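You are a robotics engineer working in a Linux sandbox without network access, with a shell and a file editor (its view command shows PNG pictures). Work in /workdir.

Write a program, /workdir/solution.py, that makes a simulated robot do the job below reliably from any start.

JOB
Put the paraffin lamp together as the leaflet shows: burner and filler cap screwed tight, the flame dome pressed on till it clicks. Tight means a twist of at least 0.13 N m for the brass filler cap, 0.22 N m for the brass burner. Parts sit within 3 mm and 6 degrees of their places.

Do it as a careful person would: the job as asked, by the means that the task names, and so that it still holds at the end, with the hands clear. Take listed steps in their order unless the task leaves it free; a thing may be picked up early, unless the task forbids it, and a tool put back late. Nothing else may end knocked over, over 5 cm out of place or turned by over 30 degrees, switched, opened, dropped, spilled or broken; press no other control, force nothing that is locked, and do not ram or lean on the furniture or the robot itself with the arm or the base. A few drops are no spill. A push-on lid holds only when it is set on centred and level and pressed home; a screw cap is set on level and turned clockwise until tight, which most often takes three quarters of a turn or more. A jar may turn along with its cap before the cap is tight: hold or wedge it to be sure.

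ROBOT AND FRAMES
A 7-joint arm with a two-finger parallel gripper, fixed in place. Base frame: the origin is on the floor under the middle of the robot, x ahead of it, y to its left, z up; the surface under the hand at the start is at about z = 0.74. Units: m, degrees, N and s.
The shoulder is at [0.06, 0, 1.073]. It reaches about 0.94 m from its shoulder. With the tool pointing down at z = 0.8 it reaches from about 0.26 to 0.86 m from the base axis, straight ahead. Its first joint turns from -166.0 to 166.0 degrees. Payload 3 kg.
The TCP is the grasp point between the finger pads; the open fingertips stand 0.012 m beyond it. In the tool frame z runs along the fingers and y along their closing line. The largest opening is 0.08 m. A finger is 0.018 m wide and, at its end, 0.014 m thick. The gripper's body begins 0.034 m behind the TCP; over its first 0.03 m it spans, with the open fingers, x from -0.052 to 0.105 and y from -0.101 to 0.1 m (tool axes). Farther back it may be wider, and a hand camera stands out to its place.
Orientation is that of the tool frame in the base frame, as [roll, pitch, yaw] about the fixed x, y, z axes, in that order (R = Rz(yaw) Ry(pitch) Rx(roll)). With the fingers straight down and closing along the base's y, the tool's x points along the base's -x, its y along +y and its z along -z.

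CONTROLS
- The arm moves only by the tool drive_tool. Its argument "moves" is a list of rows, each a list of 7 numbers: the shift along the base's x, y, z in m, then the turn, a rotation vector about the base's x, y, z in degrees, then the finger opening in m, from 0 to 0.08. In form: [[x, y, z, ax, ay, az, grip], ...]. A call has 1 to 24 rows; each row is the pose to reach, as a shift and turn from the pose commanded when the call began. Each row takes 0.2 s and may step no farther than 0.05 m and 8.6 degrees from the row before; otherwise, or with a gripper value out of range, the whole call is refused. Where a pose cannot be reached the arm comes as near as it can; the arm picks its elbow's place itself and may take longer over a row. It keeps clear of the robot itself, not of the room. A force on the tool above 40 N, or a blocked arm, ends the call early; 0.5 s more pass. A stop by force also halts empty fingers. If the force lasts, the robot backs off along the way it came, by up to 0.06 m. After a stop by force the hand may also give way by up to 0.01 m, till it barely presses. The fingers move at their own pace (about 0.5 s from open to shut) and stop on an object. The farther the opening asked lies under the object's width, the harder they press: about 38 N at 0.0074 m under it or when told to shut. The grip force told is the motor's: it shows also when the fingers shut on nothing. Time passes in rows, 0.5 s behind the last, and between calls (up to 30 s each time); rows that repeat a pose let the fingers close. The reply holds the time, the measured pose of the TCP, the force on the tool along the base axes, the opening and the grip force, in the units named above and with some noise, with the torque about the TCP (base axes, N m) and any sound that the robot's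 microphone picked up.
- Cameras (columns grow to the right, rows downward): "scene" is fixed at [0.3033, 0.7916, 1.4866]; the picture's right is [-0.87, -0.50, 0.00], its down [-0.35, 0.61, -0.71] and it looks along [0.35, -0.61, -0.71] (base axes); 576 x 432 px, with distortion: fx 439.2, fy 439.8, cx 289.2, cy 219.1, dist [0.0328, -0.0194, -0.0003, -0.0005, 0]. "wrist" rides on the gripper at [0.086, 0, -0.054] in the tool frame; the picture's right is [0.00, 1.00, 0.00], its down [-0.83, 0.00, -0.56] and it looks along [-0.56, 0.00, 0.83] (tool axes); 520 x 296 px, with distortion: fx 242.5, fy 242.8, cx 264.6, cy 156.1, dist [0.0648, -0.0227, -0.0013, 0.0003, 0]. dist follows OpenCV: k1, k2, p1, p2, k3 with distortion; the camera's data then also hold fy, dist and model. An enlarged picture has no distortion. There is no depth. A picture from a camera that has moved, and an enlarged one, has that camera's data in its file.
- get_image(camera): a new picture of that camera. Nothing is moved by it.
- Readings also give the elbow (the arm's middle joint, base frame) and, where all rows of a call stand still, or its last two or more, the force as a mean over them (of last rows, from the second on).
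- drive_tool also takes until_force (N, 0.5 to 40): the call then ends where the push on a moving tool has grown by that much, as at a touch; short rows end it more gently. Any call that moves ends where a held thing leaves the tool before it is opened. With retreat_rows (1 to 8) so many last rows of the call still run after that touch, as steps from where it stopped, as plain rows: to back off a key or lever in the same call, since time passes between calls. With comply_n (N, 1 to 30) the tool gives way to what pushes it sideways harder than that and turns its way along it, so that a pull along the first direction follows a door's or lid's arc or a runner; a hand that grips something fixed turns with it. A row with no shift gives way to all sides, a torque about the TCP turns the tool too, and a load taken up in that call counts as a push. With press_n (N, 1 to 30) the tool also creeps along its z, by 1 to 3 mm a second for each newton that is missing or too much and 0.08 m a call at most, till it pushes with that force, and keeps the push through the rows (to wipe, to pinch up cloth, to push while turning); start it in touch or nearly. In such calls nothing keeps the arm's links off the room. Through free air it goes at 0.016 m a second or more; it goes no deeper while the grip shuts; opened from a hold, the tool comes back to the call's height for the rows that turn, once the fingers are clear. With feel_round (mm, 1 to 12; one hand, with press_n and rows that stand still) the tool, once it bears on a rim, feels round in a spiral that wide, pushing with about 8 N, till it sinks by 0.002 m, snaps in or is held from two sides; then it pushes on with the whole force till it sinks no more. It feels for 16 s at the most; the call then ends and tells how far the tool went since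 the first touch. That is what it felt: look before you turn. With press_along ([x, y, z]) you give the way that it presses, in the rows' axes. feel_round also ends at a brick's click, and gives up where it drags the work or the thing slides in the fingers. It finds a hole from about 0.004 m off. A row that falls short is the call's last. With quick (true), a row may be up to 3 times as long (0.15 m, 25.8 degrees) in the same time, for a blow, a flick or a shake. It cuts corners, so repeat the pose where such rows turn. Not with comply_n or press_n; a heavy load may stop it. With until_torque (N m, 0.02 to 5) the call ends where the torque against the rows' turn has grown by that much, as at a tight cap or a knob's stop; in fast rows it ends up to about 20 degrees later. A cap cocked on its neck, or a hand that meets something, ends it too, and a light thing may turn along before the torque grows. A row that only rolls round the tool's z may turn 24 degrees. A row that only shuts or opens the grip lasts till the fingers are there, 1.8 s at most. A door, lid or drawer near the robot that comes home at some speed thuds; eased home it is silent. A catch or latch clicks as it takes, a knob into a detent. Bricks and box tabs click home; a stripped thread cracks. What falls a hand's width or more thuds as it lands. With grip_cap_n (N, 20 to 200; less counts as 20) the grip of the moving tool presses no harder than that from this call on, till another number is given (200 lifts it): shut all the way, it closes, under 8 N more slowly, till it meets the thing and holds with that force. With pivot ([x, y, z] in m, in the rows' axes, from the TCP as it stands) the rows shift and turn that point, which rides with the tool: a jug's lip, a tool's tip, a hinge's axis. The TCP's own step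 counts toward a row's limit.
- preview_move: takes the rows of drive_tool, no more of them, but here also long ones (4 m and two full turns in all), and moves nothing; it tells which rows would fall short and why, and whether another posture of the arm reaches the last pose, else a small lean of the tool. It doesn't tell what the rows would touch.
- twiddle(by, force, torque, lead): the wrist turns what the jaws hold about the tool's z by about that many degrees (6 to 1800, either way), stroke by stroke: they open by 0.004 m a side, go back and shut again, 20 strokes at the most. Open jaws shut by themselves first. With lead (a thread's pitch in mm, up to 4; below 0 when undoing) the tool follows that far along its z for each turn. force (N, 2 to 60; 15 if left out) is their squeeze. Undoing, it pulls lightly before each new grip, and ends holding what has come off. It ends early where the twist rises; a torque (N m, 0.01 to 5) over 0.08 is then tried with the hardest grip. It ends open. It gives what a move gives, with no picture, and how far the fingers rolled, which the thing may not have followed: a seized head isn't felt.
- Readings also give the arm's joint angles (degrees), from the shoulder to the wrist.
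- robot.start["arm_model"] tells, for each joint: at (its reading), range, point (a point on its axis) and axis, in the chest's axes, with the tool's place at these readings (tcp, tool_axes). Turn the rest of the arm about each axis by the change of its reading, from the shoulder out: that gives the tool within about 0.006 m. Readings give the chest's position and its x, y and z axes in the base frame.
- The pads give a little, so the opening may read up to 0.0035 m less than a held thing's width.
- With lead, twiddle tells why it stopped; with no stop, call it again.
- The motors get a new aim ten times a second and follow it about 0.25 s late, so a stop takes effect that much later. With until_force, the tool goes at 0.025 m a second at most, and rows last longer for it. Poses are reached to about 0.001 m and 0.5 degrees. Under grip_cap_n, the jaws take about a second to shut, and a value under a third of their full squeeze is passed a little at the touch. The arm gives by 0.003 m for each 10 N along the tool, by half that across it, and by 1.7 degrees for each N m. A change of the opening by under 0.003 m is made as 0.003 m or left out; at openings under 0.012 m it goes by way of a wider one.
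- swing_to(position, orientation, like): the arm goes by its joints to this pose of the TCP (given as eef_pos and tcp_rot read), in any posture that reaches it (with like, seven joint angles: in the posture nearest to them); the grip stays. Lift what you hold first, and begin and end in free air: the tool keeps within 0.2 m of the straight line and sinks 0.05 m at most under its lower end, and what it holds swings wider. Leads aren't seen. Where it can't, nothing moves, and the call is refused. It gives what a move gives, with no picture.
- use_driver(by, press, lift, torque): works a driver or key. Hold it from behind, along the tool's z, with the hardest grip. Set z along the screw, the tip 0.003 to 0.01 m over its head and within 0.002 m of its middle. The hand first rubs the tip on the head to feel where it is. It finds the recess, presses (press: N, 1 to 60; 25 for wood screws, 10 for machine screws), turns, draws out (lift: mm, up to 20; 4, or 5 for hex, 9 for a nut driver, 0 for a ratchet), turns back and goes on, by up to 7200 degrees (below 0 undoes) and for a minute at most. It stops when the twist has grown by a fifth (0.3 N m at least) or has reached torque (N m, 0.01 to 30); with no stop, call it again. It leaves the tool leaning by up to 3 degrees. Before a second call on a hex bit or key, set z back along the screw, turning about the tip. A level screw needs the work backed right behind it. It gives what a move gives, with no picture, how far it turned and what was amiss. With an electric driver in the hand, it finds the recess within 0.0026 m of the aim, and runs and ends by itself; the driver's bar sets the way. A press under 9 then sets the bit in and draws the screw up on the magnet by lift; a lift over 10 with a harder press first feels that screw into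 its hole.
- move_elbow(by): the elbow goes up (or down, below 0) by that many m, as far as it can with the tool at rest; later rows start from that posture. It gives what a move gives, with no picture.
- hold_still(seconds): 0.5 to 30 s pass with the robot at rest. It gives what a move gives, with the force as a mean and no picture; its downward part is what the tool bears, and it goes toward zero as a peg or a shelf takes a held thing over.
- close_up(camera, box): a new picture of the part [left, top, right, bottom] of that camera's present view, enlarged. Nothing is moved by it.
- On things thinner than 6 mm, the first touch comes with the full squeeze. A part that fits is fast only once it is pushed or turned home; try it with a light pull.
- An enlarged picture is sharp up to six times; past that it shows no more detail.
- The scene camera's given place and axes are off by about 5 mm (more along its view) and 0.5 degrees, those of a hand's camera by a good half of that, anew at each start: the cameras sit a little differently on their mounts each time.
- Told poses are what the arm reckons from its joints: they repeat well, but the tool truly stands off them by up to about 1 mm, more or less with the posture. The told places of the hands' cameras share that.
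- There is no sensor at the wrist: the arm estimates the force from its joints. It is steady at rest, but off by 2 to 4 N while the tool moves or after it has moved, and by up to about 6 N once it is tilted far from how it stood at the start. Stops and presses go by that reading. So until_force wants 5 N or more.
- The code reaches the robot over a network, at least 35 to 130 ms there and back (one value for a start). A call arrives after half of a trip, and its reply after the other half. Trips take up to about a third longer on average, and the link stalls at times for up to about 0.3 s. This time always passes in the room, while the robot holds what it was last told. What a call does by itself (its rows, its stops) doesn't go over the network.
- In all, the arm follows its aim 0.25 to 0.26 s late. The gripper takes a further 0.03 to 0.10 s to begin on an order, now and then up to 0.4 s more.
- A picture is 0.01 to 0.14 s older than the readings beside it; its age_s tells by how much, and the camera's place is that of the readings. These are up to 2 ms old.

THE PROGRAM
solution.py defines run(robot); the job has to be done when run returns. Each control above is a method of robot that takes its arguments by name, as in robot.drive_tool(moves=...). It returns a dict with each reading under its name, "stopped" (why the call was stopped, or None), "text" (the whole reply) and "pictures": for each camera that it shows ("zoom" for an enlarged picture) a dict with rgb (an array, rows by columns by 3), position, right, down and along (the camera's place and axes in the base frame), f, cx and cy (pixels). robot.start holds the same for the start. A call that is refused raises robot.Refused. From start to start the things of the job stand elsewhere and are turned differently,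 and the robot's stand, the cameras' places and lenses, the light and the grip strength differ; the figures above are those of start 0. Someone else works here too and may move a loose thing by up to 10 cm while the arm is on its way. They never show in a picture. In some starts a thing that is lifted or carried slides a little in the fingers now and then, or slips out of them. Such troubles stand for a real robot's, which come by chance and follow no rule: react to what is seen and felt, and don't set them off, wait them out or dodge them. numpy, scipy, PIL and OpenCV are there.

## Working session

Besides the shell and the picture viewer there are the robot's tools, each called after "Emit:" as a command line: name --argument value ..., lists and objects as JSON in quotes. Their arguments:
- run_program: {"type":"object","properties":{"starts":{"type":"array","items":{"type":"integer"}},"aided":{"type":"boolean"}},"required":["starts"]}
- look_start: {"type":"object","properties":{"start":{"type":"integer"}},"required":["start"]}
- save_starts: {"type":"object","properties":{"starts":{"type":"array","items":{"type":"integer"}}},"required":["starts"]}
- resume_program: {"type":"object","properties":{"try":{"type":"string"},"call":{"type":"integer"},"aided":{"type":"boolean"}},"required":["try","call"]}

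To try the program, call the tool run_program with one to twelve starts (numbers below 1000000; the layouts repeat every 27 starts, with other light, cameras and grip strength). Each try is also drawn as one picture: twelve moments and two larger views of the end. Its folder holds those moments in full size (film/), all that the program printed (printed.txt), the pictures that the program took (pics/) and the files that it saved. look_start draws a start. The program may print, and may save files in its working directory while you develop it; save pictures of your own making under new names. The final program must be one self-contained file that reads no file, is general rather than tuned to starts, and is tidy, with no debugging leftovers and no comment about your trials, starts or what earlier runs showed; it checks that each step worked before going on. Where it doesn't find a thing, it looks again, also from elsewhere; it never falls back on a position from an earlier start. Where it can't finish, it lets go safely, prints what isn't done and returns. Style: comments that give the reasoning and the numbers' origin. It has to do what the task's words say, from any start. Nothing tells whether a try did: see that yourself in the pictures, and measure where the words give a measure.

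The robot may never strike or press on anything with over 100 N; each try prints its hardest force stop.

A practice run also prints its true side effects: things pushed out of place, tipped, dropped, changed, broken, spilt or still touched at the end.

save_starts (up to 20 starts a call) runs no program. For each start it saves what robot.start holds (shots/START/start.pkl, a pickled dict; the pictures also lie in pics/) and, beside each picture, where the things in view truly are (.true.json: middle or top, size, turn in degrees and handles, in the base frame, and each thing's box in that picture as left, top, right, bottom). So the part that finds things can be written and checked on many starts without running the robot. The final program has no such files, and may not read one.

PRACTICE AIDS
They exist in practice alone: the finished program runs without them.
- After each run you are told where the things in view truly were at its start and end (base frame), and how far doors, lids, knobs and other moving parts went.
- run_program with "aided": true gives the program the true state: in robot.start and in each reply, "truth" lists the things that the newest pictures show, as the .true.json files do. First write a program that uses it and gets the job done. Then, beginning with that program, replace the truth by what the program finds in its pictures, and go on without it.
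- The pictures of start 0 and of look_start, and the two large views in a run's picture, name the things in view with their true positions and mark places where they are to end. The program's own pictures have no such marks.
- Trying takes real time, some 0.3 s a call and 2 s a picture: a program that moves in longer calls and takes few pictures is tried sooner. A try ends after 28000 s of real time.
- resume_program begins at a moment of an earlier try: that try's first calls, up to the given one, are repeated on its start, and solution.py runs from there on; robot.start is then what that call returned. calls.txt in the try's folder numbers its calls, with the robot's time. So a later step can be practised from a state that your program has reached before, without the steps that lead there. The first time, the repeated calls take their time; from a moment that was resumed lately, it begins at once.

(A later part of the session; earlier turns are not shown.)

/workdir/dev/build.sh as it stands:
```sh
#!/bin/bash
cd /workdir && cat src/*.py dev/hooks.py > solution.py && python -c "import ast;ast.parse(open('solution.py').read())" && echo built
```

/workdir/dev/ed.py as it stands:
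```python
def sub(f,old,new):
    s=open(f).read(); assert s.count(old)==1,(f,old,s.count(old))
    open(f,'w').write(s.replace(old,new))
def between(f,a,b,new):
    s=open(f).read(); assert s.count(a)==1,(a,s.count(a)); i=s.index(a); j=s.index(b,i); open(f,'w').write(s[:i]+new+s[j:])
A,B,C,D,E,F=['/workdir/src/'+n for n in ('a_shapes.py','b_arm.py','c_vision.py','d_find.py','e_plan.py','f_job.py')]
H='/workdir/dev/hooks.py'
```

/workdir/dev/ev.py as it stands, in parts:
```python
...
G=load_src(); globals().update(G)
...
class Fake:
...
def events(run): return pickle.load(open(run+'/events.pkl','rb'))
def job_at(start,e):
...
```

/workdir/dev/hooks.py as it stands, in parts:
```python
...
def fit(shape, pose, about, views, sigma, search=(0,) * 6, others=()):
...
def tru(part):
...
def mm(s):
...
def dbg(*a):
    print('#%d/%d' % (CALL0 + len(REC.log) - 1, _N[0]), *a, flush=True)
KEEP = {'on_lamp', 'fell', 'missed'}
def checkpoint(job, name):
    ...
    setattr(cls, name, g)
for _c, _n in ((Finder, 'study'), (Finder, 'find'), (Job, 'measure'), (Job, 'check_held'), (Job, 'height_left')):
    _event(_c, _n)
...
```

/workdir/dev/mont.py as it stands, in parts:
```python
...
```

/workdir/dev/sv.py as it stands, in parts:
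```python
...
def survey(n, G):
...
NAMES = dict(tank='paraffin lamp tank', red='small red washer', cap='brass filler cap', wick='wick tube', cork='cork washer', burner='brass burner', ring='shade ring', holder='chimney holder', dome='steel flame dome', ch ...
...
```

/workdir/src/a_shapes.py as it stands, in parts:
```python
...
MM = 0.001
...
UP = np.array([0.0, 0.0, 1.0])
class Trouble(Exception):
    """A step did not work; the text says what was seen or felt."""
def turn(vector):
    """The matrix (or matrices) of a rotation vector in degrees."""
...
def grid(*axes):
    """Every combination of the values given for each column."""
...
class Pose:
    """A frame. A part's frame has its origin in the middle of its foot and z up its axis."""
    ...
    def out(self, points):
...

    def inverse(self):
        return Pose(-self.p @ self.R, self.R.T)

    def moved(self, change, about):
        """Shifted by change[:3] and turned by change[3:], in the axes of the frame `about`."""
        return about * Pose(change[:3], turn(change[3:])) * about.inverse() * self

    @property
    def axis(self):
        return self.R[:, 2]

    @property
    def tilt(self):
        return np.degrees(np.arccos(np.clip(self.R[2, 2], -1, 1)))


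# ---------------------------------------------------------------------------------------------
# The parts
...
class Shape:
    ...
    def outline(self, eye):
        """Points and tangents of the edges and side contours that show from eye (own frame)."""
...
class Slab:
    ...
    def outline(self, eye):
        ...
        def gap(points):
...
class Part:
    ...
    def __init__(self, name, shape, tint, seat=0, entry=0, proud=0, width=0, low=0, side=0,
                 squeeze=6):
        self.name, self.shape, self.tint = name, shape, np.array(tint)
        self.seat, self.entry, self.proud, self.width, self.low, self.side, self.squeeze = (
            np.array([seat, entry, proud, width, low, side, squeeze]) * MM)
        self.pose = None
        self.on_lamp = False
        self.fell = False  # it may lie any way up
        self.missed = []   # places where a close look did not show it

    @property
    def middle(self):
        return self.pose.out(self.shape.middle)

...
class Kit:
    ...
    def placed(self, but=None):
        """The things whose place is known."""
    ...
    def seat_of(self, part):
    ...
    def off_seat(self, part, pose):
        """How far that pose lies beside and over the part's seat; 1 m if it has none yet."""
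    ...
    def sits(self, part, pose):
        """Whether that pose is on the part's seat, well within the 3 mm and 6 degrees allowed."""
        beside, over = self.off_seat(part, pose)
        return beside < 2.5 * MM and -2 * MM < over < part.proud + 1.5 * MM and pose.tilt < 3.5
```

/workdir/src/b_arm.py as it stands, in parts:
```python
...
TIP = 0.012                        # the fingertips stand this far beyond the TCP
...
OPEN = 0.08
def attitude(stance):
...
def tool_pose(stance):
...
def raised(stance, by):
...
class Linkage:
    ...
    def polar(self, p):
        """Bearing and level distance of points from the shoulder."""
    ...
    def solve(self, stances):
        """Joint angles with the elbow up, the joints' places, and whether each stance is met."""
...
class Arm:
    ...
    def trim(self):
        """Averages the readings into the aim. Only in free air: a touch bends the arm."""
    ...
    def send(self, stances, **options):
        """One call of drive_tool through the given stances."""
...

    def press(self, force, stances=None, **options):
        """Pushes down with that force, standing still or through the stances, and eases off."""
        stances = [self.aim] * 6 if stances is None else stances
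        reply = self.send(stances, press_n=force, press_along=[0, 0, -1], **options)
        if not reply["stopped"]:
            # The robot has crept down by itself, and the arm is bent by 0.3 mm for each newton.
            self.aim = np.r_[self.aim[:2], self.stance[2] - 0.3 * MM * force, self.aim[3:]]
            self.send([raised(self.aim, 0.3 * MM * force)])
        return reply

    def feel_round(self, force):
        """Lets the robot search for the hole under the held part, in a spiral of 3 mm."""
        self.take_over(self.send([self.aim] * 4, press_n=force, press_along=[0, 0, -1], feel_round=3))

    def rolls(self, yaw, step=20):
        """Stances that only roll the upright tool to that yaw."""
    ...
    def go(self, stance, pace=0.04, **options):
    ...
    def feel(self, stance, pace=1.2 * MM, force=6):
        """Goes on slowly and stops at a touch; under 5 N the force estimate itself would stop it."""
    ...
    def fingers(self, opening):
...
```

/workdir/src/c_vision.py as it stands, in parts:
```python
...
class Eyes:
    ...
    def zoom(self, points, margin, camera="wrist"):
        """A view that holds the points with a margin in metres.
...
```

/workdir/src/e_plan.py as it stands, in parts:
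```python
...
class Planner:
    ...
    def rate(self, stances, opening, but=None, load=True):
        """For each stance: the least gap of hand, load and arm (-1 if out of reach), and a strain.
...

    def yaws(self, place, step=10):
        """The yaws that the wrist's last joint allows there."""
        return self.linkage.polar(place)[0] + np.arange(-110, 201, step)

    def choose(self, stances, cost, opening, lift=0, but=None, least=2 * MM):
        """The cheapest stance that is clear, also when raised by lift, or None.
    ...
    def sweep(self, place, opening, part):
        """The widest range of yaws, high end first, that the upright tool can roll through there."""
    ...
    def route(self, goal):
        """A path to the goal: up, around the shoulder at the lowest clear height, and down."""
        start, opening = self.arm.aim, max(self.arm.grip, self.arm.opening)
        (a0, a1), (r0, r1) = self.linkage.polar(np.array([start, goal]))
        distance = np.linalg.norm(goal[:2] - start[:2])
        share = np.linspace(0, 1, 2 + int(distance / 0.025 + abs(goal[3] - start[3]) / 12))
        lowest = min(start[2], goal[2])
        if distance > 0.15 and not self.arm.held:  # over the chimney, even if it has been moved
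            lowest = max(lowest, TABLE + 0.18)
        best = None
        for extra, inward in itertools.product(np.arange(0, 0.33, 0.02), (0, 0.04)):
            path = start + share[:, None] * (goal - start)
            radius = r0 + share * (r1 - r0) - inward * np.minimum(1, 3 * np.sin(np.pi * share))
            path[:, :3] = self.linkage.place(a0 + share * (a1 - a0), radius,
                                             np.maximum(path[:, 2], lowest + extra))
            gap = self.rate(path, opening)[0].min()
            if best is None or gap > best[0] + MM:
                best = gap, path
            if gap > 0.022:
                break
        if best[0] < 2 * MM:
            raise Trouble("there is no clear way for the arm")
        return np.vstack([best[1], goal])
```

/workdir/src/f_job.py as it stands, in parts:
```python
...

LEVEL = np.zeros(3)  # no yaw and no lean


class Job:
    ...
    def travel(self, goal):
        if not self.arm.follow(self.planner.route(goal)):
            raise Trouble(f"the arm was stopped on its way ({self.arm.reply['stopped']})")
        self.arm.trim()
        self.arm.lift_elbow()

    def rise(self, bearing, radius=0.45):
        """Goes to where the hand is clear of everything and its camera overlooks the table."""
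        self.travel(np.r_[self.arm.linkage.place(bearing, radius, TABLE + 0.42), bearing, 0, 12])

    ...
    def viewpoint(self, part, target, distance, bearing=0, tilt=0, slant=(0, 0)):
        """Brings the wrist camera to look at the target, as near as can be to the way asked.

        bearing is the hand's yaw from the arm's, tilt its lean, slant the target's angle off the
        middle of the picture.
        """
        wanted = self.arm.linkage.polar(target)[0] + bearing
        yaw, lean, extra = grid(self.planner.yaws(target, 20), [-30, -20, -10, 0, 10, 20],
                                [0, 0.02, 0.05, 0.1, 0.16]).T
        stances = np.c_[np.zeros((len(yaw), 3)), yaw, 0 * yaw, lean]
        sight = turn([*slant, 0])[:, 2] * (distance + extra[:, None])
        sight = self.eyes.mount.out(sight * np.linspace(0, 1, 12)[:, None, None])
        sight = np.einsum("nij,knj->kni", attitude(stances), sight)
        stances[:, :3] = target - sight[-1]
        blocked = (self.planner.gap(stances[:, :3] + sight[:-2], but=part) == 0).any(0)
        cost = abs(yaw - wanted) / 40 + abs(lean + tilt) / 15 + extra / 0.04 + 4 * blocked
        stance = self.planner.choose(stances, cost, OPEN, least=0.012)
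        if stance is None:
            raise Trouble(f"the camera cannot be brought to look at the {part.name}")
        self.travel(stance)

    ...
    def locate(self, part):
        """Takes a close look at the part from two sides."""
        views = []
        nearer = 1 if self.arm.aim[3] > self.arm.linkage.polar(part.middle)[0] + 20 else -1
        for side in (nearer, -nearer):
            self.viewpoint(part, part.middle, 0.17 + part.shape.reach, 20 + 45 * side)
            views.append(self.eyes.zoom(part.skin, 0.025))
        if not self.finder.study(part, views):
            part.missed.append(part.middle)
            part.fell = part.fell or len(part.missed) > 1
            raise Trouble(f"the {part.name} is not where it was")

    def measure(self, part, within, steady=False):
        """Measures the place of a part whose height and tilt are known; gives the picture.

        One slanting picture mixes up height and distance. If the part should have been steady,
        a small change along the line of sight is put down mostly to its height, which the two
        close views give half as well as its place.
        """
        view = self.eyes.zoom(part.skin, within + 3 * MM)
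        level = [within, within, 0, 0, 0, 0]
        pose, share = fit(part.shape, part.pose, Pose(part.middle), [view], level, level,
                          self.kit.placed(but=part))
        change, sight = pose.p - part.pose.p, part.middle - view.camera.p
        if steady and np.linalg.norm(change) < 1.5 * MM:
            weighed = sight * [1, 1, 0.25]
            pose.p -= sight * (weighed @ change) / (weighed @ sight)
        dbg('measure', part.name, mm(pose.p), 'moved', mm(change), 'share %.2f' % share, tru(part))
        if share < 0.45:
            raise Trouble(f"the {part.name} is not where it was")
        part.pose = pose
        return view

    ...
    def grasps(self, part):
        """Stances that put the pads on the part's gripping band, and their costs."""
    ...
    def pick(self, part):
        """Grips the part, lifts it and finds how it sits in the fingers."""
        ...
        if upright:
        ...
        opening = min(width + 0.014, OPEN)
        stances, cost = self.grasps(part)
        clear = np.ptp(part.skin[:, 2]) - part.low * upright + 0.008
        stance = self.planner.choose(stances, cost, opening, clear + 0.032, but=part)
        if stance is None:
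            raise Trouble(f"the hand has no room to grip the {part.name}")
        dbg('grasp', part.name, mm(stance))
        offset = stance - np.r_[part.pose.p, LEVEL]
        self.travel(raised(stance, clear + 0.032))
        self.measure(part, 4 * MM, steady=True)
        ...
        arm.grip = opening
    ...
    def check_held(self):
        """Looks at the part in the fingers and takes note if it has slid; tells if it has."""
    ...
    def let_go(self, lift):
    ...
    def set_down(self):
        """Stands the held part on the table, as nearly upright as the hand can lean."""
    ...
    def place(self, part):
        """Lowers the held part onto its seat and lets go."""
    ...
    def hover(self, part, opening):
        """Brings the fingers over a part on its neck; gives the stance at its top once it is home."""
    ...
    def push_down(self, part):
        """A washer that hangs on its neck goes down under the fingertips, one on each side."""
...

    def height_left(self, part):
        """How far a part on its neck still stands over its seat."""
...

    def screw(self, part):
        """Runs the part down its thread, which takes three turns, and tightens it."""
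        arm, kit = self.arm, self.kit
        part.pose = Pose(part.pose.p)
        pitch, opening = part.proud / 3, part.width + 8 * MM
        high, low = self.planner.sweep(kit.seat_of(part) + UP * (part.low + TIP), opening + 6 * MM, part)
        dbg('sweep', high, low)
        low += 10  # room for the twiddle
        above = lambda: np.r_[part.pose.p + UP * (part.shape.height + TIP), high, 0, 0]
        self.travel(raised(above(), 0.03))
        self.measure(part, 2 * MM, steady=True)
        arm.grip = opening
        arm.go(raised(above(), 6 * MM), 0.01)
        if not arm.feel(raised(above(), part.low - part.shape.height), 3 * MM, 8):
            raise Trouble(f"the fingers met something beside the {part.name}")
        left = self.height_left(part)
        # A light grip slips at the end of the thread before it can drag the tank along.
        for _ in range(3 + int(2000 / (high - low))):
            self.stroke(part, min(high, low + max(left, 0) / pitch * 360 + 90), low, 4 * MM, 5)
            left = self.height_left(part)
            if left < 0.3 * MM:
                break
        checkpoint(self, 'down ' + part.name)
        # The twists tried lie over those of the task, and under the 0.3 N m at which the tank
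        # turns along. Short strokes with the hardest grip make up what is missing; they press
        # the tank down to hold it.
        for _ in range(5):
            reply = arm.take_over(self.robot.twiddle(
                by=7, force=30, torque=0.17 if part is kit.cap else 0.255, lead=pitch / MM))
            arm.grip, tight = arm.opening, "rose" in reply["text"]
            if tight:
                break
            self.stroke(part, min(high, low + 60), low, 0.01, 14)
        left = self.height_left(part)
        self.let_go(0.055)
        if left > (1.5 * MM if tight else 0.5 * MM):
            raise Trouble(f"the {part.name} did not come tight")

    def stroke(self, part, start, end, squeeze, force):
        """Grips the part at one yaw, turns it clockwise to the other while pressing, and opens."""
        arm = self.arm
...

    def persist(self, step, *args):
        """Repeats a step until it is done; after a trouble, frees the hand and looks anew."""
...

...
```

```bash
cd /workdir && cat > /tmp/e1.py <<'E'
import sys; sys.path.insert(0,'/workdir/dev')
from ed import *
sub(A,'''        self.missed = []   # places where a close look did not show it
''','''        self.missed = []   # places where a close look did not show it
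        self.tried = []    # yaws at which it has been gripped
        self.turned = False  # its thread has taken hold
        self.fast = False    # it was felt to be tight or heard to click
''')
sub(A,'''        return beside < 2.5 * MM and -2 * MM < over < part.proud + 1.5 * MM and pose.tilt < 3.5
''','''        loose = 2 if part.turned else 1  # a thread holds it truer than the pictures show it
        return (beside < 2.5 * MM * loose and pose.tilt < 3.5 * loose
                and -2 * MM * loose < over < part.proud + 1.5 * MM * loose)
''')
between(B,'    def press(self','    def feel_round','''    def press(self, force, stances):
        """Goes through the stances while pushing down with that force."""
        if not self.send(stances, press_n=force, press_along=[0, 0, -1])["stopped"]:
            # The robot has crept down by itself, and the arm is bent by 0.3 mm for each newton.
            self.aim = np.r_[self.aim[:2], self.stance[2] - 0.3 * MM * force, self.aim[3:]]

    def twist(self):
        """The torque against a clockwise turn; a single reading is off by 0.08 N m."""
        readings = [self.robot.hold_still(seconds=0.5)["moment"][2] for _ in range(6)]
        dbg('twist', *readings)
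        return np.mean(readings)

''')
sub(E,'''    def yaws(self, place, step=10):''','''    def hidden(self, stances, eye, marks, part):
        """For each stance: the share of the marks on the part that other things hide from the eye."""
        sights = (stances[:, :3] + attitude(stances) @ eye)[:, None] - marks
        points = marks + np.linspace(0.1, 1, 16)[:, None, None, None] * sights
        return (self.gap(points, but=part) == 0).any(0).mean(1)

    def yaws(self, place, step=10):''')
sub(E,'''        for extra, inward in itertools.product(np.arange(0, 0.33, 0.02), (0, 0.04)):
            path = start + share[:, None] * (goal - start)
            radius = r0 + share * (r1 - r0) - inward * np.minimum(1, 3 * np.sin(np.pi * share))
''','''        # Far out, a hand that is high or leaning is out of reach unless it is drawn in first.
        for extra, inward in sorted(grid(np.arange(0, 0.33, 0.02), [0, 0.04, 0.1, 0.2]), key=sum):
            path = start + share[:, None] * (goal - start)
            radius = r0 + share * (r1 - r0)
            radius -= np.clip(radius - 0.4, 0, inward) * np.minimum(1, 3 * np.sin(np.pi * share))
''')
between(F,'        sight = turn([*slant, 0])','        stance = self.planner.choose(stances, cost, OPEN, least','''        sight = self.eyes.mount.out(turn([*slant, 0])[:, 2] * (distance + extra[:, None]))
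        stances[:, :3] = target - np.einsum("nij,nj->ni", attitude(stances), sight)
        hidden = self.planner.hidden(stances, self.eyes.mount.p, part.marks, part)
        cost = abs(yaw - wanted) / 40 + abs(lean + tilt) / 15 + extra / 0.04 + 4 * hidden
''')
sub(A,'''    @property
    def skin(self):
        return self.pose.out(self.shape.skin)
''','''    @property
    def skin(self):
        return self.pose.out(self.shape.skin)

    @property
    def marks(self):
        """A few points around its upper end."""
        skin = self.skin
        return skin[np.argsort(-skin[:, 2], kind="stable")[:48:4]]
''')
sub(F,'''        stances, cost = self.grasps(part)
''','''        stances, cost = self.grasps(part)
        cost += 8 * self.planner.hidden(stances, self.eyes.mount.p, part.marks, part)
        for yaw in part.tried:  # what went wrong then may have had to do with the way it was taken
            cost += 0.5 * (abs(stances[:, 3] - yaw) < 25)
''')
sub(F,'''        dbg('grasp', part.name, mm(stance))
''','''        dbg('grasp', part.name, mm(stance))
        part.tried.append(stance[3])
''')
between(F,'    def height_left(self','    def persist(self','''    def screw(self, part):
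        """Runs the part down its thread, which takes three turns, and tightens it."""
        arm, kit = self.arm, self.kit
        seat, opening = kit.seat_of(part), part.width + 8 * MM
        # On its first time it rests on the start of the thread; else the pictures tell to 1 mm.
        left = np.clip(part.pose.p[2] - seat[2] + MM, 0, part.proud) if part.turned else part.proud
        part.pose = Pose(part.pose.p)
        high, low = self.planner.sweep(seat + UP * (part.low + TIP), opening + 6 * MM, part)
        dbg('sweep', high, low)
        above = lambda: np.r_[part.pose.p + UP * (part.shape.height + TIP), high, 0, 0]
        self.travel(raised(above(), 0.03))
        self.measure(part, 2 * MM, steady=True)
        arm.grip = opening
        arm.go(raised(above(), 6 * MM), 0.01)
        if not arm.feel(raised(above(), part.low - part.shape.height), 3 * MM, 8):
            raise Trouble(f"the fingers met something beside the {part.name}")
        # A light grip slips at the end of the thread before it can drag the tank along.
        angle = left / part.proud * 1080 + 60
        count = int(angle / (high - low)) + 1
        part.turned = True
        for done in np.arange(count) / count:
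            part.pose = Pose(np.r_[part.pose.p[:2], seat[2] + left * (1 - done)])
            self.stroke(part, low + angle / count, low)
        checkpoint(self, 'down ' + part.name)
        # The hardest grip slips at about 0.35 N m, well over the twists that the task asks for.
        part.pose = Pose(np.r_[part.pose.p[:2], seat[2] + 0.5 * MM])
        part.fast = any(self.stroke(part, min(high, low + 50), low, firm=True) > TIGHT
                        for _ in range(4))
        self.let_go(0.055)

    def stroke(self, part, start, end, firm=False):
        """Grips the part at one yaw, turns it clockwise to the other and opens.

        A firm stroke presses the tank down, lest it turn along, and gives the twist it ends with.
        """
        arm = self.arm
        squeeze, force = (0.01, 14) if firm else (4 * MM, 5)
        around = lambda yaw: np.r_[part.pose.p + UP * (part.low + TIP), yaw, 0, 0]
        arm.go(around(arm.aim[3]), 0.01)
        arm.send(arm.rolls(start))
        arm.fingers(part.width - squeeze)
        arm.press(force, [arm.aim] * 3 + list(arm.rolls(end)))
        dbg('stroke %.0f' % (start - end), mm(arm.stance - around(end)), arm.reply['force'], arm.reply['gripper_force'], tru(part), tru(self.kit.tank))
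        twist = arm.twist() if firm else 0
        arm.send([raised(arm.aim, max(0, arm.stance[2] - arm.aim[2]))])
        arm.fingers(part.width + 8 * MM)
        twist -= arm.twist() if firm else 0
        dbg('twisted %.2f' % twist, tru(part), tru(self.kit.tank))
        return twist

    def click(self, part):
        """Presses the dome home with the shut fingers. A push fit takes 25 N at the most."""
        arm = self.arm
        clicked = lambda: any("snap" in sound or "click" in sound for sound in arm.heard)
        home = self.hover(part, 0)
        for force in (28, 35):
            if not clicked():
                arm.go(raised(home, 5 * MM), 0.01)
                # The arm gives by 0.3 mm for each newton, so the rows lead on well under the top.
                arm.send([raised(home, z) for z in np.linspace(4, -14, 19) * MM], until_force=force)
                dbg('pressed', mm(arm.stance - home), arm.reply['force'])
        part.fast = clicked()
        self.let_go(0.04)

    def fit_part(self, part):
        """One round for a part: looks where it is and does what comes next. Tells if it is done."""
        kit = self.kit
        self.locate(part)
        beside, over = kit.off_seat(part, part.pose)
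        if not kit.sits(part, part.pose):
            if part in (kit.red, kit.cork) and beside < 4 * MM and over < 0.016 and not part.pushed:
                self.push_down(part)
            else:
                upright = part.pose.tilt < 4
                self.pick(part)
                self.arm.heard.clear()
                self.place(part) if upright else self.set_down()
            return False
        if part.proud and not (part.fast and over < 2 * MM):
            self.click(part) if part is kit.dome else self.screw(part)
            return False
        part.pose, part.on_lamp = Pose(np.r_[part.pose.p[:2], kit.seat_of(part)[2]]), True
        return True

''')
sub(F,'''LEVEL = np.zeros(3)  # no yaw and no lean
''','''LEVEL = np.zeros(3)  # no yaw and no lean
TIGHT = 0.25         # N m; the task asks for 0.13 and 0.22
''')
sub(H,", (Job, 'height_left')","")
sub(H,"KEEP = {'on_lamp', 'fell', 'missed'}","KEEP = {'on_lamp', 'fell', 'missed', 'turned', 'fast'}")
E
python3 /tmp/e1.py; grep -n "pushed\|def push_down" -A0 src/*.py
```

```text
src/f_job.py:338:    def push_down(self, part):
--
src/f_job.py:342:        dbg('pushed', mm(self.arm.stance - home), self.arm.reply['force'], tru(part))
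--
src/f_job.py:416:            if part in (kit.red, kit.cork) and beside < 4 * MM and over < 0.016 and not part.pushed:
```

```bash
cd /workdir && cat > /tmp/e2.py <<'E'
import sys; sys.path.insert(0,'/workdir/dev')
from ed import *
between(F,'        if not kit.sits(part, part.pose):\n            if part in','        if part.proud and not','''        hangs = part in (kit.red, kit.cork) and beside < 4 * MM and over < 0.016
        if hangs and not kit.sits(part, part.pose):
            self.push_down(part)
            self.locate(part)
        if not kit.sits(part, part.pose):
            upright = part.pose.tilt < 4
            self.pick(part)
            self.place(part) if upright else self.set_down()
            return False
''')
sub(F,'''        part.fast = clicked()
        self.let_go(0.04)
''','''        self.let_go(0.04)
        if not clicked():
            self.locate(part)
        part.fast = clicked() or self.kit.off_seat(part, part.pose)[1] < 0.8 * MM
''')
sub(F,'''        arm.trim()
        self.check_held()

    def fit_held''','''        arm.trim()
        arm.heard.clear()
        part.turned = part.fast = False
        self.check_held()

    def fit_held''')
sub(A,"loose = 2 if part.turned else 1  # a thread holds it truer than the pictures show it","loose = 2 if part.turned or part.fast else 1  # it is held truer than the pictures show")
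sub(F,'''        nearer = 1 if self.arm.aim[3] > self.arm.linkage.polar(part.middle)[0] + 20 else -1
''','''        middle = 20 + 60 * (len(part.missed) % 3)  # other sides after a look that failed
        nearer = 1 if self.arm.aim[3] > self.arm.linkage.polar(part.middle)[0] + middle else -1
''')
sub(F,"0.17 + part.shape.reach, 20 + 45 * side)","0.17 + part.shape.reach, middle + 45 * side)")
E
python3 /tmp/e2.py && dev/build.sh && cat > /tmp/r2.py <<'E'
import sys; sys.path.insert(0,'/workdir/dev')
from ev import *
import time
st,E=events('runs/023_start3')
e=[e for e in E if e['kind']=='check_held' and e['last']==687][0]
j=job_at(st,e); kit,arm=j.kit,j.arm; part=kit.shade
goal=np.array([.5725,.1748,.9401+.169,58.5,0.1,60.1])
t=time.time(); p=j.planner.route(goal); print(time.time()-t); print(np.array([mm(q) for q in p[::4]]))
st,E=events('runs/023_start1')
e=[e for e in E if e['kind']=='measure'][0]
j=job_at(st,e); kit,arm=j.kit,j.arm; part=kit.red
S,c=j.grasps(part); t=time.time(); h=j.planner.hidden(S,j.eyes.mount.p,part.marks,part); print(time.time()-t)
print(np.c_[S[:,3],h*100,j.planner.rate(raised(S,.004),0.041,part)[0]*1000][S[:,5]==0].T)
E
python3 /tmp/r2.py
```

```text
built
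1.8411765098571777
[[ 711.9 -274.  1122.7 -102.5    0.    60. ]
 [ 619.1 -179.  1122.7  -83.     0.    60. ]
 [ 613.1 -124.7 1122.7  -63.5    0.    60. ]
 [ 602.   -72.9 1122.7  -44.     0.    60. ]
 [ 586.3  -24.  1122.7  -24.5    0.1   60.1]
 [ 566.3   21.5 1122.7   -4.9    0.1   60.1]
 [ 542.5   63.3 1122.7   14.6    0.1   60.1]
 [ 515.5  101.2 1122.7   34.1    0.1   60.1]
 [ 553.8  156.4 1122.7   53.6    0.1   60.1]]
0.03818464279174805
[[-78.9 -68.9 -58.9 -48.9 -38.9 -28.9 -18.9  -8.9   1.1  11.1  21.1  31.1  41.1  51.1  61.1  71.1  81.1  91.1 101.1 111.1 121.1 131.1 141.1 151.1 161.1 171.1 181.1 191.1 201.1 211.1 221.1 231.1]
 [100.  100.  100.    0.    0.    0.    0.    0.    0.    0.    0.    0.    0.    0.    0.    0.    0.    0.    0.    0.    0.    0.    0.    0.    0.    0.    0.    0.    0.    0.    0.    0. ]
 [  2.   11.   11.    7.6   3.2   1.    0.    0.    0.    0.    0.    0.    0.    0.    0.    0.    0.    0.    2.    7.    0.    0.    0.    0.    0.    0.    0.    0.    0.    0.    0.    0. ]]
```

```bash
cd /workdir && cat > /tmp/e3.py <<'E'
import sys; sys.path.insert(0,'/workdir/dev')
from ed import *
sub(F,'''        level = [within, within, 0, 0, 0, 0]
        pose, share = fit(part.shape, part.pose, Pose(part.middle), [view], level, level,
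                          self.kit.placed(but=part))
''','''        level, others = [within, within, 0, 0, 0, 0], self.kit.placed(but=part)
        if len(view.outline(part.shape, part.pose, others)[0]) < 40:  # a neighbour hides it
            dbg('hidden', part.name)
            return view
        pose, share = fit(part.shape, part.pose, Pose(part.middle), [view], level, level, others)
''')
E
python3 /tmp/e3.py && dev/build.sh; cat dev/sv.py | cut -c1-200; ls shots shots/1; python3 -c "
import pickle
log=pickle.load(open('runs/019_start12/rec.pkl','rb'))
for t in log[0][2]['truth']: print(t)
" | cut -c1-330
```

```text
built
"""load recorded surveys"""
import sys; sys.path.insert(0,'/workdir/dev')
from off import *
import cv2
from mont import mont
def survey(n, G):
    d=glob.glob('/workdir/runs/01[89]_start%d'%n)[0]
    views,T=pickle.load(open(d+'/survey.pkl','rb'))
    out=[]
    for tag,p,cam,tool in views:
        p=dict(p); p['rgb']=cv2.imdecode(p['png'],1)
        v=G['View'](p,G['Pose'](*cam),None if tool is None else G['Pose'](*tool)); v.tag=tag
        out.append(v)
    return out,T
NAMES = dict(tank='paraffin lamp tank', red='small red washer', cap='brass filler cap', wick='wick tube', cork='cork washer', burner='brass burner', ring='shade ring', holder='chimney holder', dome='s
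def stitch(tiles,G):
    f=max(t.f for t in tiles)
    lo=np.max([ -t.centre*f/t.f for t in tiles if t.tag[2][0]==0],0)[0], np.max([ -t.centre*f/t.f for t in tiles if t.tag[2][1]==0],0)[1]
    hi=np.min([ (t.size-1-t.centre)*f/t.f for t in tiles if t.tag[2][0]==2],0)[0], np.min([ (t.size-1-t.centre)*f/t.f for t in tiles if t.tag[2][1]==2],0)[1]
    c=-np.array(lo)-1; size=tuple((np.array(hi)-lo-2).astype(int))
    out=0;W=1e-9
    for t in tiles:
        s=f/t.f
        M=np.c_[np.eye(2)*s, c-s*t.centre]
        h,w=t.rgb.shape[:2]
        wt=np.outer(np.hanning(h),np.hanning(w)).astype(np.float32)
        out=out+cv2.warpAffine(t.rgb*wt[...,None],M,size); W=W+cv2.warpAffine(wt,M,size)
    return dict(rgb=(out/W[...,None]).astype(np.uint8),f=f,cx=c[0],cy=c[1])
def panos(n,G):
    fn='/workdir/dev/pano/%d.pkl'%n
    if not os.path.exists(fn):
        os.makedirs('/workdir/dev/pano',exist_ok=True)
        vs,T=survey(n,G); out=[]
        for k in range(3):
            t=[v for v in vs if v.tag[:2]==('wrist',k) and v.tag[2]!='all']
            out.append((stitch(t,G),(t[4].camera.p,t[4].camera.R),(t[4].tool.p,t[4].tool.R)))
        pickle.dump((out,T),open(fn,'wb'))
    out,T=pickle.load(open(fn,'rb'))
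    return [G['View'](p,G['Pose'](*c),G['Pose'](*t)) for p,c,t in out],T
def panos2(n,G):
    fn='/workdir/dev/pano/b%d.pkl'%n
    st=pickle.load(open('/workdir/shots/%d/start.pkl'%n,'rb'))
    grey={k:np.median(p['rgb'],(0,1)) for k,p in st['pictures'].items()}
    if not os.path.exists(fn):
        d=glob.glob('/workdir/runs/01[89]_start%d'%n)[0]
        views,T=pickle.load(open(d+'/survey.pkl','rb')); vs=[]
        for tag,p,cam,tool in views:
            p=dict(p); p['rgb']=cv2.imdecode(p['png'],1)
            v=G['View'](p,G['Pose'](*cam),None,None if tool is None else G['Pose'](*tool)); v.tag=tag; vs.append(v)
        out=[G['stitch']([v for v in vs if v.tag[:2]==('wrist',k) and v.tag[2]!='all']) for k in range(3)]+[v for v in vs if v.tag[0]=='scene']
        out=[(dict(rgb=v.rgb,f=v.f,cx=v.centre[0],cy=v.centre[1]),(v.camera.p,v.camera.R),None if v.tool is None else (v.tool.p,v.tool.R)) for v in out]
        pickle.dump((out,T),open(fn,'wb'))
    out,T=pickle.load(open(fn,'rb'))
    return [G['View'](p,G['Pose'](*c),grey['wrist' if t else 'scene'],t and G['Pose'](*t)) for p,c,t in out],T,st
def draw(v,parts):
    im=np.ascontiguousarray(v.rgb.copy())
    for p in parts:
        for u in v.project(v.outline(p.shape,p.pose)[0]): cv2.circle(im,(int(round(u[0])),int(round(u[1]))),2,(0,255,255),-1)
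    return im
shots:
0
1
10
11
12
13
14
15
16
17
18
19
2
3
4
5
6
7
8
9

shots/1:
pics
start.pklTraceback (most recent call last):
  File "<string>", line 3, in <module>
    log=pickle.load(open('runs/019_start12/rec.pkl','rb'))
                    ~~~~^^^^^^^^^^^^^^^^^^^^^^^^^^^^^^^^^
FileNotFoundError: [Errno 2] No such file or directory: 'runs/019_start12/rec.pkl'
```

```bash
cd /workdir && grep -n "NAMES =" dev/sv.py | cut -c1-500; cat > dev/dry.py <<'E'
"""dry run of the planning on the true layouts, with a perfect arm and no pictures"""
import sys,time; sys.path.insert(0,'/workdir/dev')
from ev import *
from sv import NAMES
import types
G['dbg']=lambda *a: None; G['checkpoint']=lambda *a: None
def truth(n):
    d=glob.glob('/workdir/runs/01[89]_start%d'%n)[0]
    return pickle.load(open(d+'/survey.pkl','rb'))[1]
def make(n,T=None,st=None):
    st=st or pickle.load(open('/workdir/shots/%d/start.pkl'%n,'rb')); T=T or truth(n)
    j=Job(Fake(st)); kit,arm=j.kit,j.arm
    for k,name in NAMES.items():
        if name not in T: print('no truth',name); continue
        t=T[name]; p=getattr(kit,k); c=np.array(t['centre'])
        if k=='board': p.pose=Pose(np.r_[c[:2],.744],turn(UP*t['yaw']))
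        elif k=='leaflet': continue
        else: p.pose=Pose(np.r_[c[:2],t['foot_top_z'][0]])
    ty=np.radians(T[NAMES['tank']]['yaw'])
    kit.neck.pose=Pose(kit.tank.pose.p+UP*.08); kit.filler.pose=Pose(kit.neck.pose.p+.053*np.array([np.cos(ty),np.sin(ty),0]))
    j.log=[]
    def send(stances,**o):
        S=np.array(stances); met=arm.linkage.solve(S)[2]
        if not met.all(): j.log.append('UNMET %s'%mm(S[~met][0]))
        arm.aim=arm.stance=S[-1]; arm.tool=tool_pose(S[-1]); arm.reply={'stopped':None,'force':0,'gripper_force':0}
        arm.opening=max(arm.grip,arm.held.width if arm.held else 0)
        if arm.held: arm.held.pose=arm.tool*arm.in_hand
        j.rows+=len(S)
        return arm.reply
    j.rows=0
    arm.send=send; arm.lift_elbow=lambda:None; arm.twist=lambda:0
    feel=arm.feel
    def feel2(stance,pace=1.2*MM,force=6):
        if pace==0.7*MM: feel(raised(stance,2.7*MM),pace,force); return False
        return feel(stance,pace,force)
    arm.feel=feel2
    j.eyes.zoom=lambda *a,**k: types.SimpleNamespace(tool=arm.tool)
    def measure(part,within,steady=False):
        if within==MM: j.log.append('hid %.0f'%(100*j.planner.hidden(arm.aim[None],j.eyes.mount.p,part.marks,part)[0])+' gap %.0f'%(1000*j.planner.rate(raised(arm.aim,.004)[None],arm.grip,part)[0][0])+' yaw %.0f lean %.0f'%(arm.aim[3]-arm.linkage.polar(arm.aim)[0],arm.aim[5]))
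        return j.eyes.zoom()
    j.measure=measure; j.check_held=lambda:False; j.fit_held=lambda v,g,*a,**k:(g,1)
    j.finder.study=lambda p,v:True; j.finder.judge=lambda p,pose,*a:(1,pose)
    stroke=j.stroke
    j.stroke=lambda *a,**k:(stroke(*a,**k),1)[1]
    click=j.click
    def click2(p): arm.heard.append('snap'); click(p); p.pose=Pose(kit.seat_of(p))
    j.click=click2
    sweep=j.planner.sweep
    def sweep2(*a):
        r=sweep(*a); j.log.append('sweep %.0f'%(r[0]-r[1])); return r
    j.planner.sweep=sweep2
    route=j.planner.route
    def route2(goal):
        p=route(goal); g=j.planner.rate(p[:-1],max(arm.grip,arm.opening))[0].min()
        if g<0.012: j.log.append('route gap %.0f'%(g*1000))
        return p
    j.planner.route=route2
    return j
if __name__=='__main__':
  for n in map(int,sys.argv[1:]):
    t0=time.time(); j=make(n); j.rise(j.bearing); out=[]
    for part in j.kit.order:
        j.log=[]
        try:
            for _ in range(5):
                if j.fit_part(part): break
            else: j.log.append('NOT DONE')
        except Trouble as t:
            j.log.append('TROUBLE %s'%t); j.arm.held=None; part.pose,part.on_lamp=Pose(j.kit.seat_of(part)),True; j.arm.aim=raised(j.arm.aim,.1)
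        out.append('%s: %s'%(part.name.split()[-1] if 'washer' not in part.name else part.name.split()[0],', '.join(j.log)))
    print('L%d rows %d cpu %.0f |'%(n,j.rows,time.time()-t0),' | '.join(out),flush=True)
E
(python3 dev/dry.py 0 1 2 3 4 5 6 7 8 9 > /tmp/d1.txt 2>&1 &) ; python3 dev/dry.py 10 11 12 13 14 15 16 17 18 19 > /tmp/d2.txt 2>&1; sleep 10; cat /tmp/d1.txt /tmp/d2.txt | sed 's/hid 0 //g; s/ lean 0//g; s/ lean -0//g'
```

```text
15:NAMES = dict(tank='paraffin lamp tank', red='small red washer', cap='brass filler cap', wick='wick tube', cork='cork washer', burner='brass burner', ring='shade ring', holder='chimney holder', dome='steel flame dome', chimney='glass chimney', shade='lamp shade', block='wick block')
L0 rows 1862 cpu 23 | red: gap 38 yaw -30 | cap: gap 36 yaw 70, sweep 310 | tube: gap 21 yaw -30 | cork: gap 33 yaw 70 | burner: gap 28 yaw 70, sweep 310 | ring: gap 41 yaw -25 | holder: gap 36 yaw -30 | dome: gap 36 yaw 70 | chimney: gap 23 yaw -30 | shade: gap 11 yaw 70 lean 60
L1 rows 1877 cpu 22 | red: gap 8 yaw 80 | cap: gap 24 yaw 70, sweep 310 | tube: gap 19 yaw -30 | cork: gap 46 yaw 70 | burner: gap 24 yaw 70, sweep 310 | ring: gap 41 yaw -35 | holder: gap 15 yaw -60 | dome: gap 36 yaw 70 | chimney: gap 23 yaw -30 | shade: gap 11 yaw 70 lean 60
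L2 rows 1877 cpu 20 | red: UNMET [393.8  25.1 819.2  74.3   0.    3. ], gap 42 yaw 70 lean -4 | cap: gap 37 yaw 70, sweep 310 | tube: gap 21 yaw -10 | cork: gap 27 yaw 40 | burner: gap 30 yaw 70, sweep 310 | ring: gap 32 yaw -25 | holder: gap 29 yaw 0 | dome: gap 19 yaw 150 | chimney: gap 23 yaw -30 | shade: gap 11 yaw 70 lean 60
no truth wick block
L3 rows 1932 cpu 19 | red: gap 34 yaw -60 | cap: gap 31 yaw 70, sweep 310 | tube: gap 21 yaw -30 | cork: gap 27 yaw 70 | burner: gap 38 yaw 70, sweep 310 | ring: gap 41 yaw -25 | holder: gap 36 yaw 70 | dome: gap 36 yaw 70 | chimney: gap 20 yaw 180 lean 19 | shade: gap 11 yaw 80 lean 60
L4 rows 1888 cpu 19 | red: gap 14 yaw -40 | cap: gap 20 yaw 100, sweep 310 | tube: gap 20 yaw -40 | cork: gap 46 yaw 70 | burner: gap 38 yaw 70, sweep 310 | ring: gap 41 yaw -25 | holder: gap 36 yaw 70 | dome: gap 15 yaw 30 lean -13 | chimney: gap 23 yaw -30 | shade: gap 11 yaw 70 lean 60
L5 rows 1882 cpu 20 | red: gap 20 yaw 70 | cap: gap 37 yaw 70, sweep 310 | tube: gap 18 yaw -40 lean -4 | cork: gap 21 yaw 70 | burner: gap 38 yaw 70, sweep 310 | ring: gap 22 yaw -25 | holder: gap 36 yaw 70 | dome: gap 36 yaw 70 | chimney: gap 23 yaw -30 | shade: gap 11 yaw 100 lean 60
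L6 rows 1893 cpu 19 | red: gap 9 yaw 130 | cap: gap 30 yaw 120, sweep 310 | tube: gap 21 yaw -30 | cork: gap 19 yaw 70 | burner: gap 38 yaw 70, sweep 310 | ring: gap 41 yaw -26 | holder: gap 29 yaw 40 | dome: gap 15 yaw 160 lean -4 | chimney: gap 21 yaw -20 lean -13 | shade: gap 11 yaw 100 lean 60
no truth wick block
L7 rows 1897 cpu 18 | red: gap 4 yaw -30 | cap: gap 37 yaw 70, sweep 310 | tube: gap 20 yaw -70 | cork: gap 46 yaw 70 | burner: gap 39 yaw -0 lean -8, sweep 310 | ring: gap 36 yaw -25 | holder: gap 36 yaw 70 | dome: gap 35 yaw 30 lean -13 | chimney: gap 23 yaw -30 | shade: gap 11 yaw 100 lean 60
L8 rows 1920 cpu 20 | red: gap 46 yaw -30 | cap: gap 37 yaw 70, sweep 310 | tube: gap 21 yaw 10 | cork: gap 46 yaw 70 | burner: gap 17 yaw -60 lean 13, sweep 310 | ring: gap 41 yaw -25 | holder: gap 22 yaw 10 | dome: gap 36 yaw 70 | chimney: gap 23 yaw -30 | shade: gap 11 yaw 120 lean 60
L9 rows 1888 cpu 18 | red: gap 46 yaw -30 | cap: gap 37 yaw 70, sweep 310 | tube: gap 21 yaw -30 | cork: gap 46 yaw 70 | burner: gap 16 yaw 100, sweep 310 | ring: gap 41 yaw -25 | holder: gap 29 yaw 10 lean -4 | dome: gap 26 yaw 10 lean -4 | chimney: gap 23 yaw -30 | shade: gap 11 yaw 120 lean 60
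L10 rows 1853 cpu 21 | red: gap 25 yaw 30 | cap: gap 37 yaw 70, sweep 310 | tube: gap 21 yaw 0 | cork: gap 46 yaw 70 | burner: gap 18 yaw 20, sweep 310 | ring: gap 39 yaw -25 | holder: gap 36 yaw 70 | dome: gap 28 yaw 70 | chimney: gap 23 yaw -30 | shade: gap 11 yaw 90 lean 60
L11 rows 1922 cpu 20 | red: gap 20 yaw 100 | cap: gap 24 yaw 100, sweep 310 | tube: gap 22 yaw -10 lean -4 | cork: gap 46 yaw 70 | burner: gap 37 yaw 70, sweep 310 | ring: gap 41 yaw -47 | holder: gap 10 yaw 120 lean 32 | dome: gap 20 yaw 160 | chimney: gap 23 yaw -30 | shade: gap 11 yaw 70 lean 60
L12 rows 1881 cpu 21 | red: hid 8 gap 7 yaw 40 | cap: gap 37 yaw 30 lean -4, sweep 310 | tube: gap 21 yaw -30 | cork: gap 46 yaw 70 | burner: gap 32 yaw 70, sweep 310 | ring: gap 41 yaw -25 | holder: gap 31 yaw 60 | dome: gap 36 yaw 70 | chimney: gap 23 yaw -30 | shade: gap 11 yaw 70 lean 60
L13 rows 1872 cpu 19 | red: gap 46 yaw -10 lean -4 | cap: gap 37 yaw 70, sweep 310 | tube: gap 21 yaw -30 | cork: gap 46 yaw 70 | burner: gap 38 yaw -30, sweep 310 | ring: gap 28 yaw -25 | holder: gap 36 yaw 70 | dome: gap 36 yaw 70 | chimney: gap 23 yaw -30 | shade: gap 11 yaw 70 lean 60
L14 rows 1884 cpu 20 | red: gap 46 yaw -30 | cap: gap 23 yaw 60, sweep 310 | tube: gap 21 yaw -40 | cork: gap 34 yaw 70 | burner: gap 35 yaw 70, sweep 310 | ring: gap 41 yaw -25 | holder: gap 36 yaw 70 | dome: gap 36 yaw 70 | chimney: gap 23 yaw -30 | shade: gap 11 yaw 90 lean 60
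L15 rows 1893 cpu 20 | red: gap 45 yaw 70 | cap: gap 37 yaw 70, sweep 310 | tube: gap 21 yaw -30 | cork: gap 46 yaw 70 | burner: gap 22 yaw 0, sweep 310 | ring: gap 41 yaw -79 | holder: gap 29 yaw 20 | dome: gap 36 yaw 70 | chimney: gap 23 yaw -30 | shade: gap 11 yaw -30 lean 60
L16 rows 1928 cpu 20 | red: gap 35 yaw 70 | cap: gap 37 yaw 70, sweep 310 | tube: gap 21 yaw -30 | cork: gap 46 yaw 70 | burner: gap 38 yaw 70, sweep 310 | ring: gap 36 yaw -25 | holder: gap 36 yaw 70 | dome: gap 19 yaw -70 | chimney: gap 19 yaw 170 lean 32 | shade: gap 11 yaw 110 lean 60
L17 rows 1894 cpu 20 | red: gap 38 yaw -30 | cap: gap 37 yaw 70, sweep 310 | tube: gap 21 yaw -30 | cork: gap 46 yaw 70 | burner: gap 35 yaw 70, sweep 310 | ring: gap 31 yaw -35 | holder: gap 20 yaw 140 | dome: gap 36 yaw 70 | chimney: gap 23 yaw -30 | shade: gap 11 yaw 70 lean 60
L18 rows 1890 cpu 19 | red: gap 32 yaw 50 | cap: gap 20 yaw 30, sweep 310 | tube: gap 21 yaw -30 | cork: gap 46 yaw 70 | burner: gap 38 yaw 70, sweep 310 | ring: gap 41 yaw -25 | holder: gap 36 yaw 70 | dome: gap 22 yaw 170 lean 32 | chimney: gap 23 yaw -30 | shade: gap 11 yaw 70 lean 60
L19 rows 1882 cpu 18 | red: gap 21 yaw 100 | cap: gap 37 yaw 70, sweep 310 | tube: gap 21 yaw -30 | cork: gap 46 yaw 70 | burner: gap 38 yaw 70, sweep 310 | ring: gap 40 yaw -46 | holder: gap 36 yaw 70 | dome: gap 35 yaw 30 lean -13 | chimney: gap 23 yaw -30 | shade: gap 11 yaw 70 lean 60
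```

Emit:
run_program --starts '[1,7,12]' --aided true

```text
start 1: the program ran to its end; ended at 2289 s after 2275 calls; force stops 3, the hardest at 40 N; side effects: none; picture: runs/024_start1/film.png
truly, at the start (base frame, m): paraffin lamp tank middle [0.681, 0.216, 0.787], turned -142.0 degrees; small red washer middle [0.539, 0.288, 0.742], turned -102.0 degrees; wick tube middle [0.555, 0.087, 0.777], turned 80.0 degrees; cork washer middle [0.451, 0.115, 0.756], turned -52.0 degrees; shade ring middle [0.762, -0.024, 0.747], turned -172.0 degrees; chimney holder middle [0.626, 0.361, 0.748], turned 98.0 degrees; glass chimney middle [0.716, 0.388, 0.81], turned 149.0 degrees; lamp shade middle [0.668, -0.213, 0.789], turned -40.0 degrees; brass filler cap middle [0.521, -0.108, 0.748], turned -44.0 degrees; brass burner middle [0.622, 0.457, 0.757], turned -155.0 degrees; steel flame dome middle [0.583, 0.536, 0.751], turned 53.0 degrees; washer board middle [0.466, 0.095, 0.747], turned -52.0 degrees
truly, at the end (base frame, m): paraffin lamp tank middle [0.58, 0.229, 0.809], turned -105.0 degrees; small red washer middle [0.535, 0.198, 0.776], turned -47.0 degrees; wick tube middle [0.489, 0.284, 0.751], turned 75.0 degrees; cork washer middle [0.451, 0.115, 0.756], turned -52.0 degrees; shade ring middle [0.762, -0.024, 0.747], turned -172.0 degrees; chimney holder middle [0.626, 0.361, 0.748], turned 98.0 degrees; glass chimney middle [0.716, 0.388, 0.81], turned 149.0 degrees; lamp shade middle [0.668, -0.213, 0.789], turned -40.0 degrees; brass filler cap middle [0.526, 0.2, 0.776], turned 68.0 degrees; brass burner middle [0.622, 0.457, 0.757], turned -155.0 degrees; steel flame dome middle [0.583, 0.536, 0.751], turned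 53.0 degrees; washer board middle [0.466, 0.095, 0.747], turned -52.0 degrees

start 7: the program ran to its end; ended at 978 s after 861 calls; force stops 0; side effects: none; picture: runs/024_start7/film.png
truly, at the start (base frame, m): paraffin lamp tank middle [0.721, 0.122, 0.787], turned -99.0 degrees; small red washer middle [0.755, -0.083, 0.746], turned -150.0 degrees; wick tube middle [0.694, 0.234, 0.777], turned -169.0 degrees; cork washer middle [0.492, 0.055, 0.756], turned -95.0 degrees; shade ring middle [0.78, -0.082, 0.747], turned -72.0 degrees; chimney holder middle [0.488, 0.385, 0.748], turned -161.0 degrees; glass chimney middle [0.714, 0.456, 0.81], turned -48.0 degrees; lamp shade middle [0.779, -0.269, 0.789], turned 93.0 degrees; brass filler cap middle [0.537, -0.141, 0.748], turned -79.0 degrees; brass burner middle [0.811, 0.314, 0.757], turned -34.0 degrees; steel flame dome middle [0.593, 0.623, 0.751], turned -116.0 degrees; washer board middle [0.49, 0.03, 0.747], turned -95.0 degrees
truly, at the end (base frame, m): paraffin lamp tank middle [0.715, -0.005, 0.795], turned -101.0 degrees; small red washer middle [0.7, -0.055, 0.832], turned -66.0 degrees; wick tube middle [0.694, 0.234, 0.777], turned -169.0 degrees; cork washer middle [0.492, 0.055, 0.756], turned -95.0 degrees; shade ring middle [0.796, -0.092, 0.747], turned -70.0 degrees; chimney holder middle [0.488, 0.385, 0.748], turned -161.0 degrees; glass chimney middle [0.714, 0.456, 0.81], turned -48.0 degrees; lamp shade middle [0.779, -0.269, 0.789], turned 93.0 degrees; brass filler cap middle [0.699, -0.053, 0.842], turned 14.0 degrees; brass burner middle [0.811, 0.314, 0.757], turned -34.0 degrees; steel flame dome middle [0.593, 0.623, 0.751], turned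 -116.0 degrees; washer board middle [0.49, 0.03, 0.747], turned -95.0 degrees

start 12: the program ran to its end; ended at 1436 s after 1088 calls; force stops 1, the hardest at 40 N; side effects: none; picture: runs/024_start12/film.png
truly, at the start (base frame, m): paraffin lamp tank middle [0.549, 0.25, 0.787], turned -54.0 degrees; small red washer middle [0.718, 0.066, 0.753], turned -14.0 degrees; wick tube middle [0.805, 0.154, 0.777], turned -120.0 degrees; cork washer middle [0.519, 0.079, 0.756], turned -68.0 degrees; shade ring middle [0.768, 0.016, 0.747], turned -78.0 degrees; chimney holder middle [0.469, 0.488, 0.748], turned 48.0 degrees; glass chimney middle [0.64, 0.515, 0.81], turned -45.0 degrees; lamp shade middle [0.57, -0.133, 0.789], turned 173.0 degrees; brass filler cap middle [0.815, -0.254, 0.748], turned -16.0 degrees; brass burner middle [0.722, 0.438, 0.757], turned -121.0 degrees; steel flame dome middle [0.765, 0.308, 0.751], turned -72.0 degrees; wick block middle [0.58, 0.4, 0.763], turned -90.0 degrees
truly, at the end (base frame, m): paraffin lamp tank middle [0.578, 0.232, 0.787], turned -91.0 degrees; small red washer middle [0.577, 0.179, 0.822], turned -111.0 degrees; wick tube middle [0.805, 0.154, 0.777], turned -120.0 degrees; cork washer middle [0.519, 0.079, 0.756], turned -68.0 degrees; shade ring middle [0.768, 0.016, 0.747], turned -78.0 degrees; chimney holder middle [0.469, 0.488, 0.748], turned 48.0 degrees; glass chimney middle [0.64, 0.515, 0.81], turned -45.0 degrees; lamp shade middle [0.57, -0.133, 0.789], turned 173.0 degrees; brass filler cap middle [0.577, 0.179, 0.832], turned -34.0 degrees; brass burner middle [0.722, 0.438, 0.757], turned -121.0 degrees; steel flame dome middle [0.765, 0.308, 0.751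], turned -72.0 degrees; washer board middle [0.528, 0.056, 0.747], turned -68.0 degrees
```

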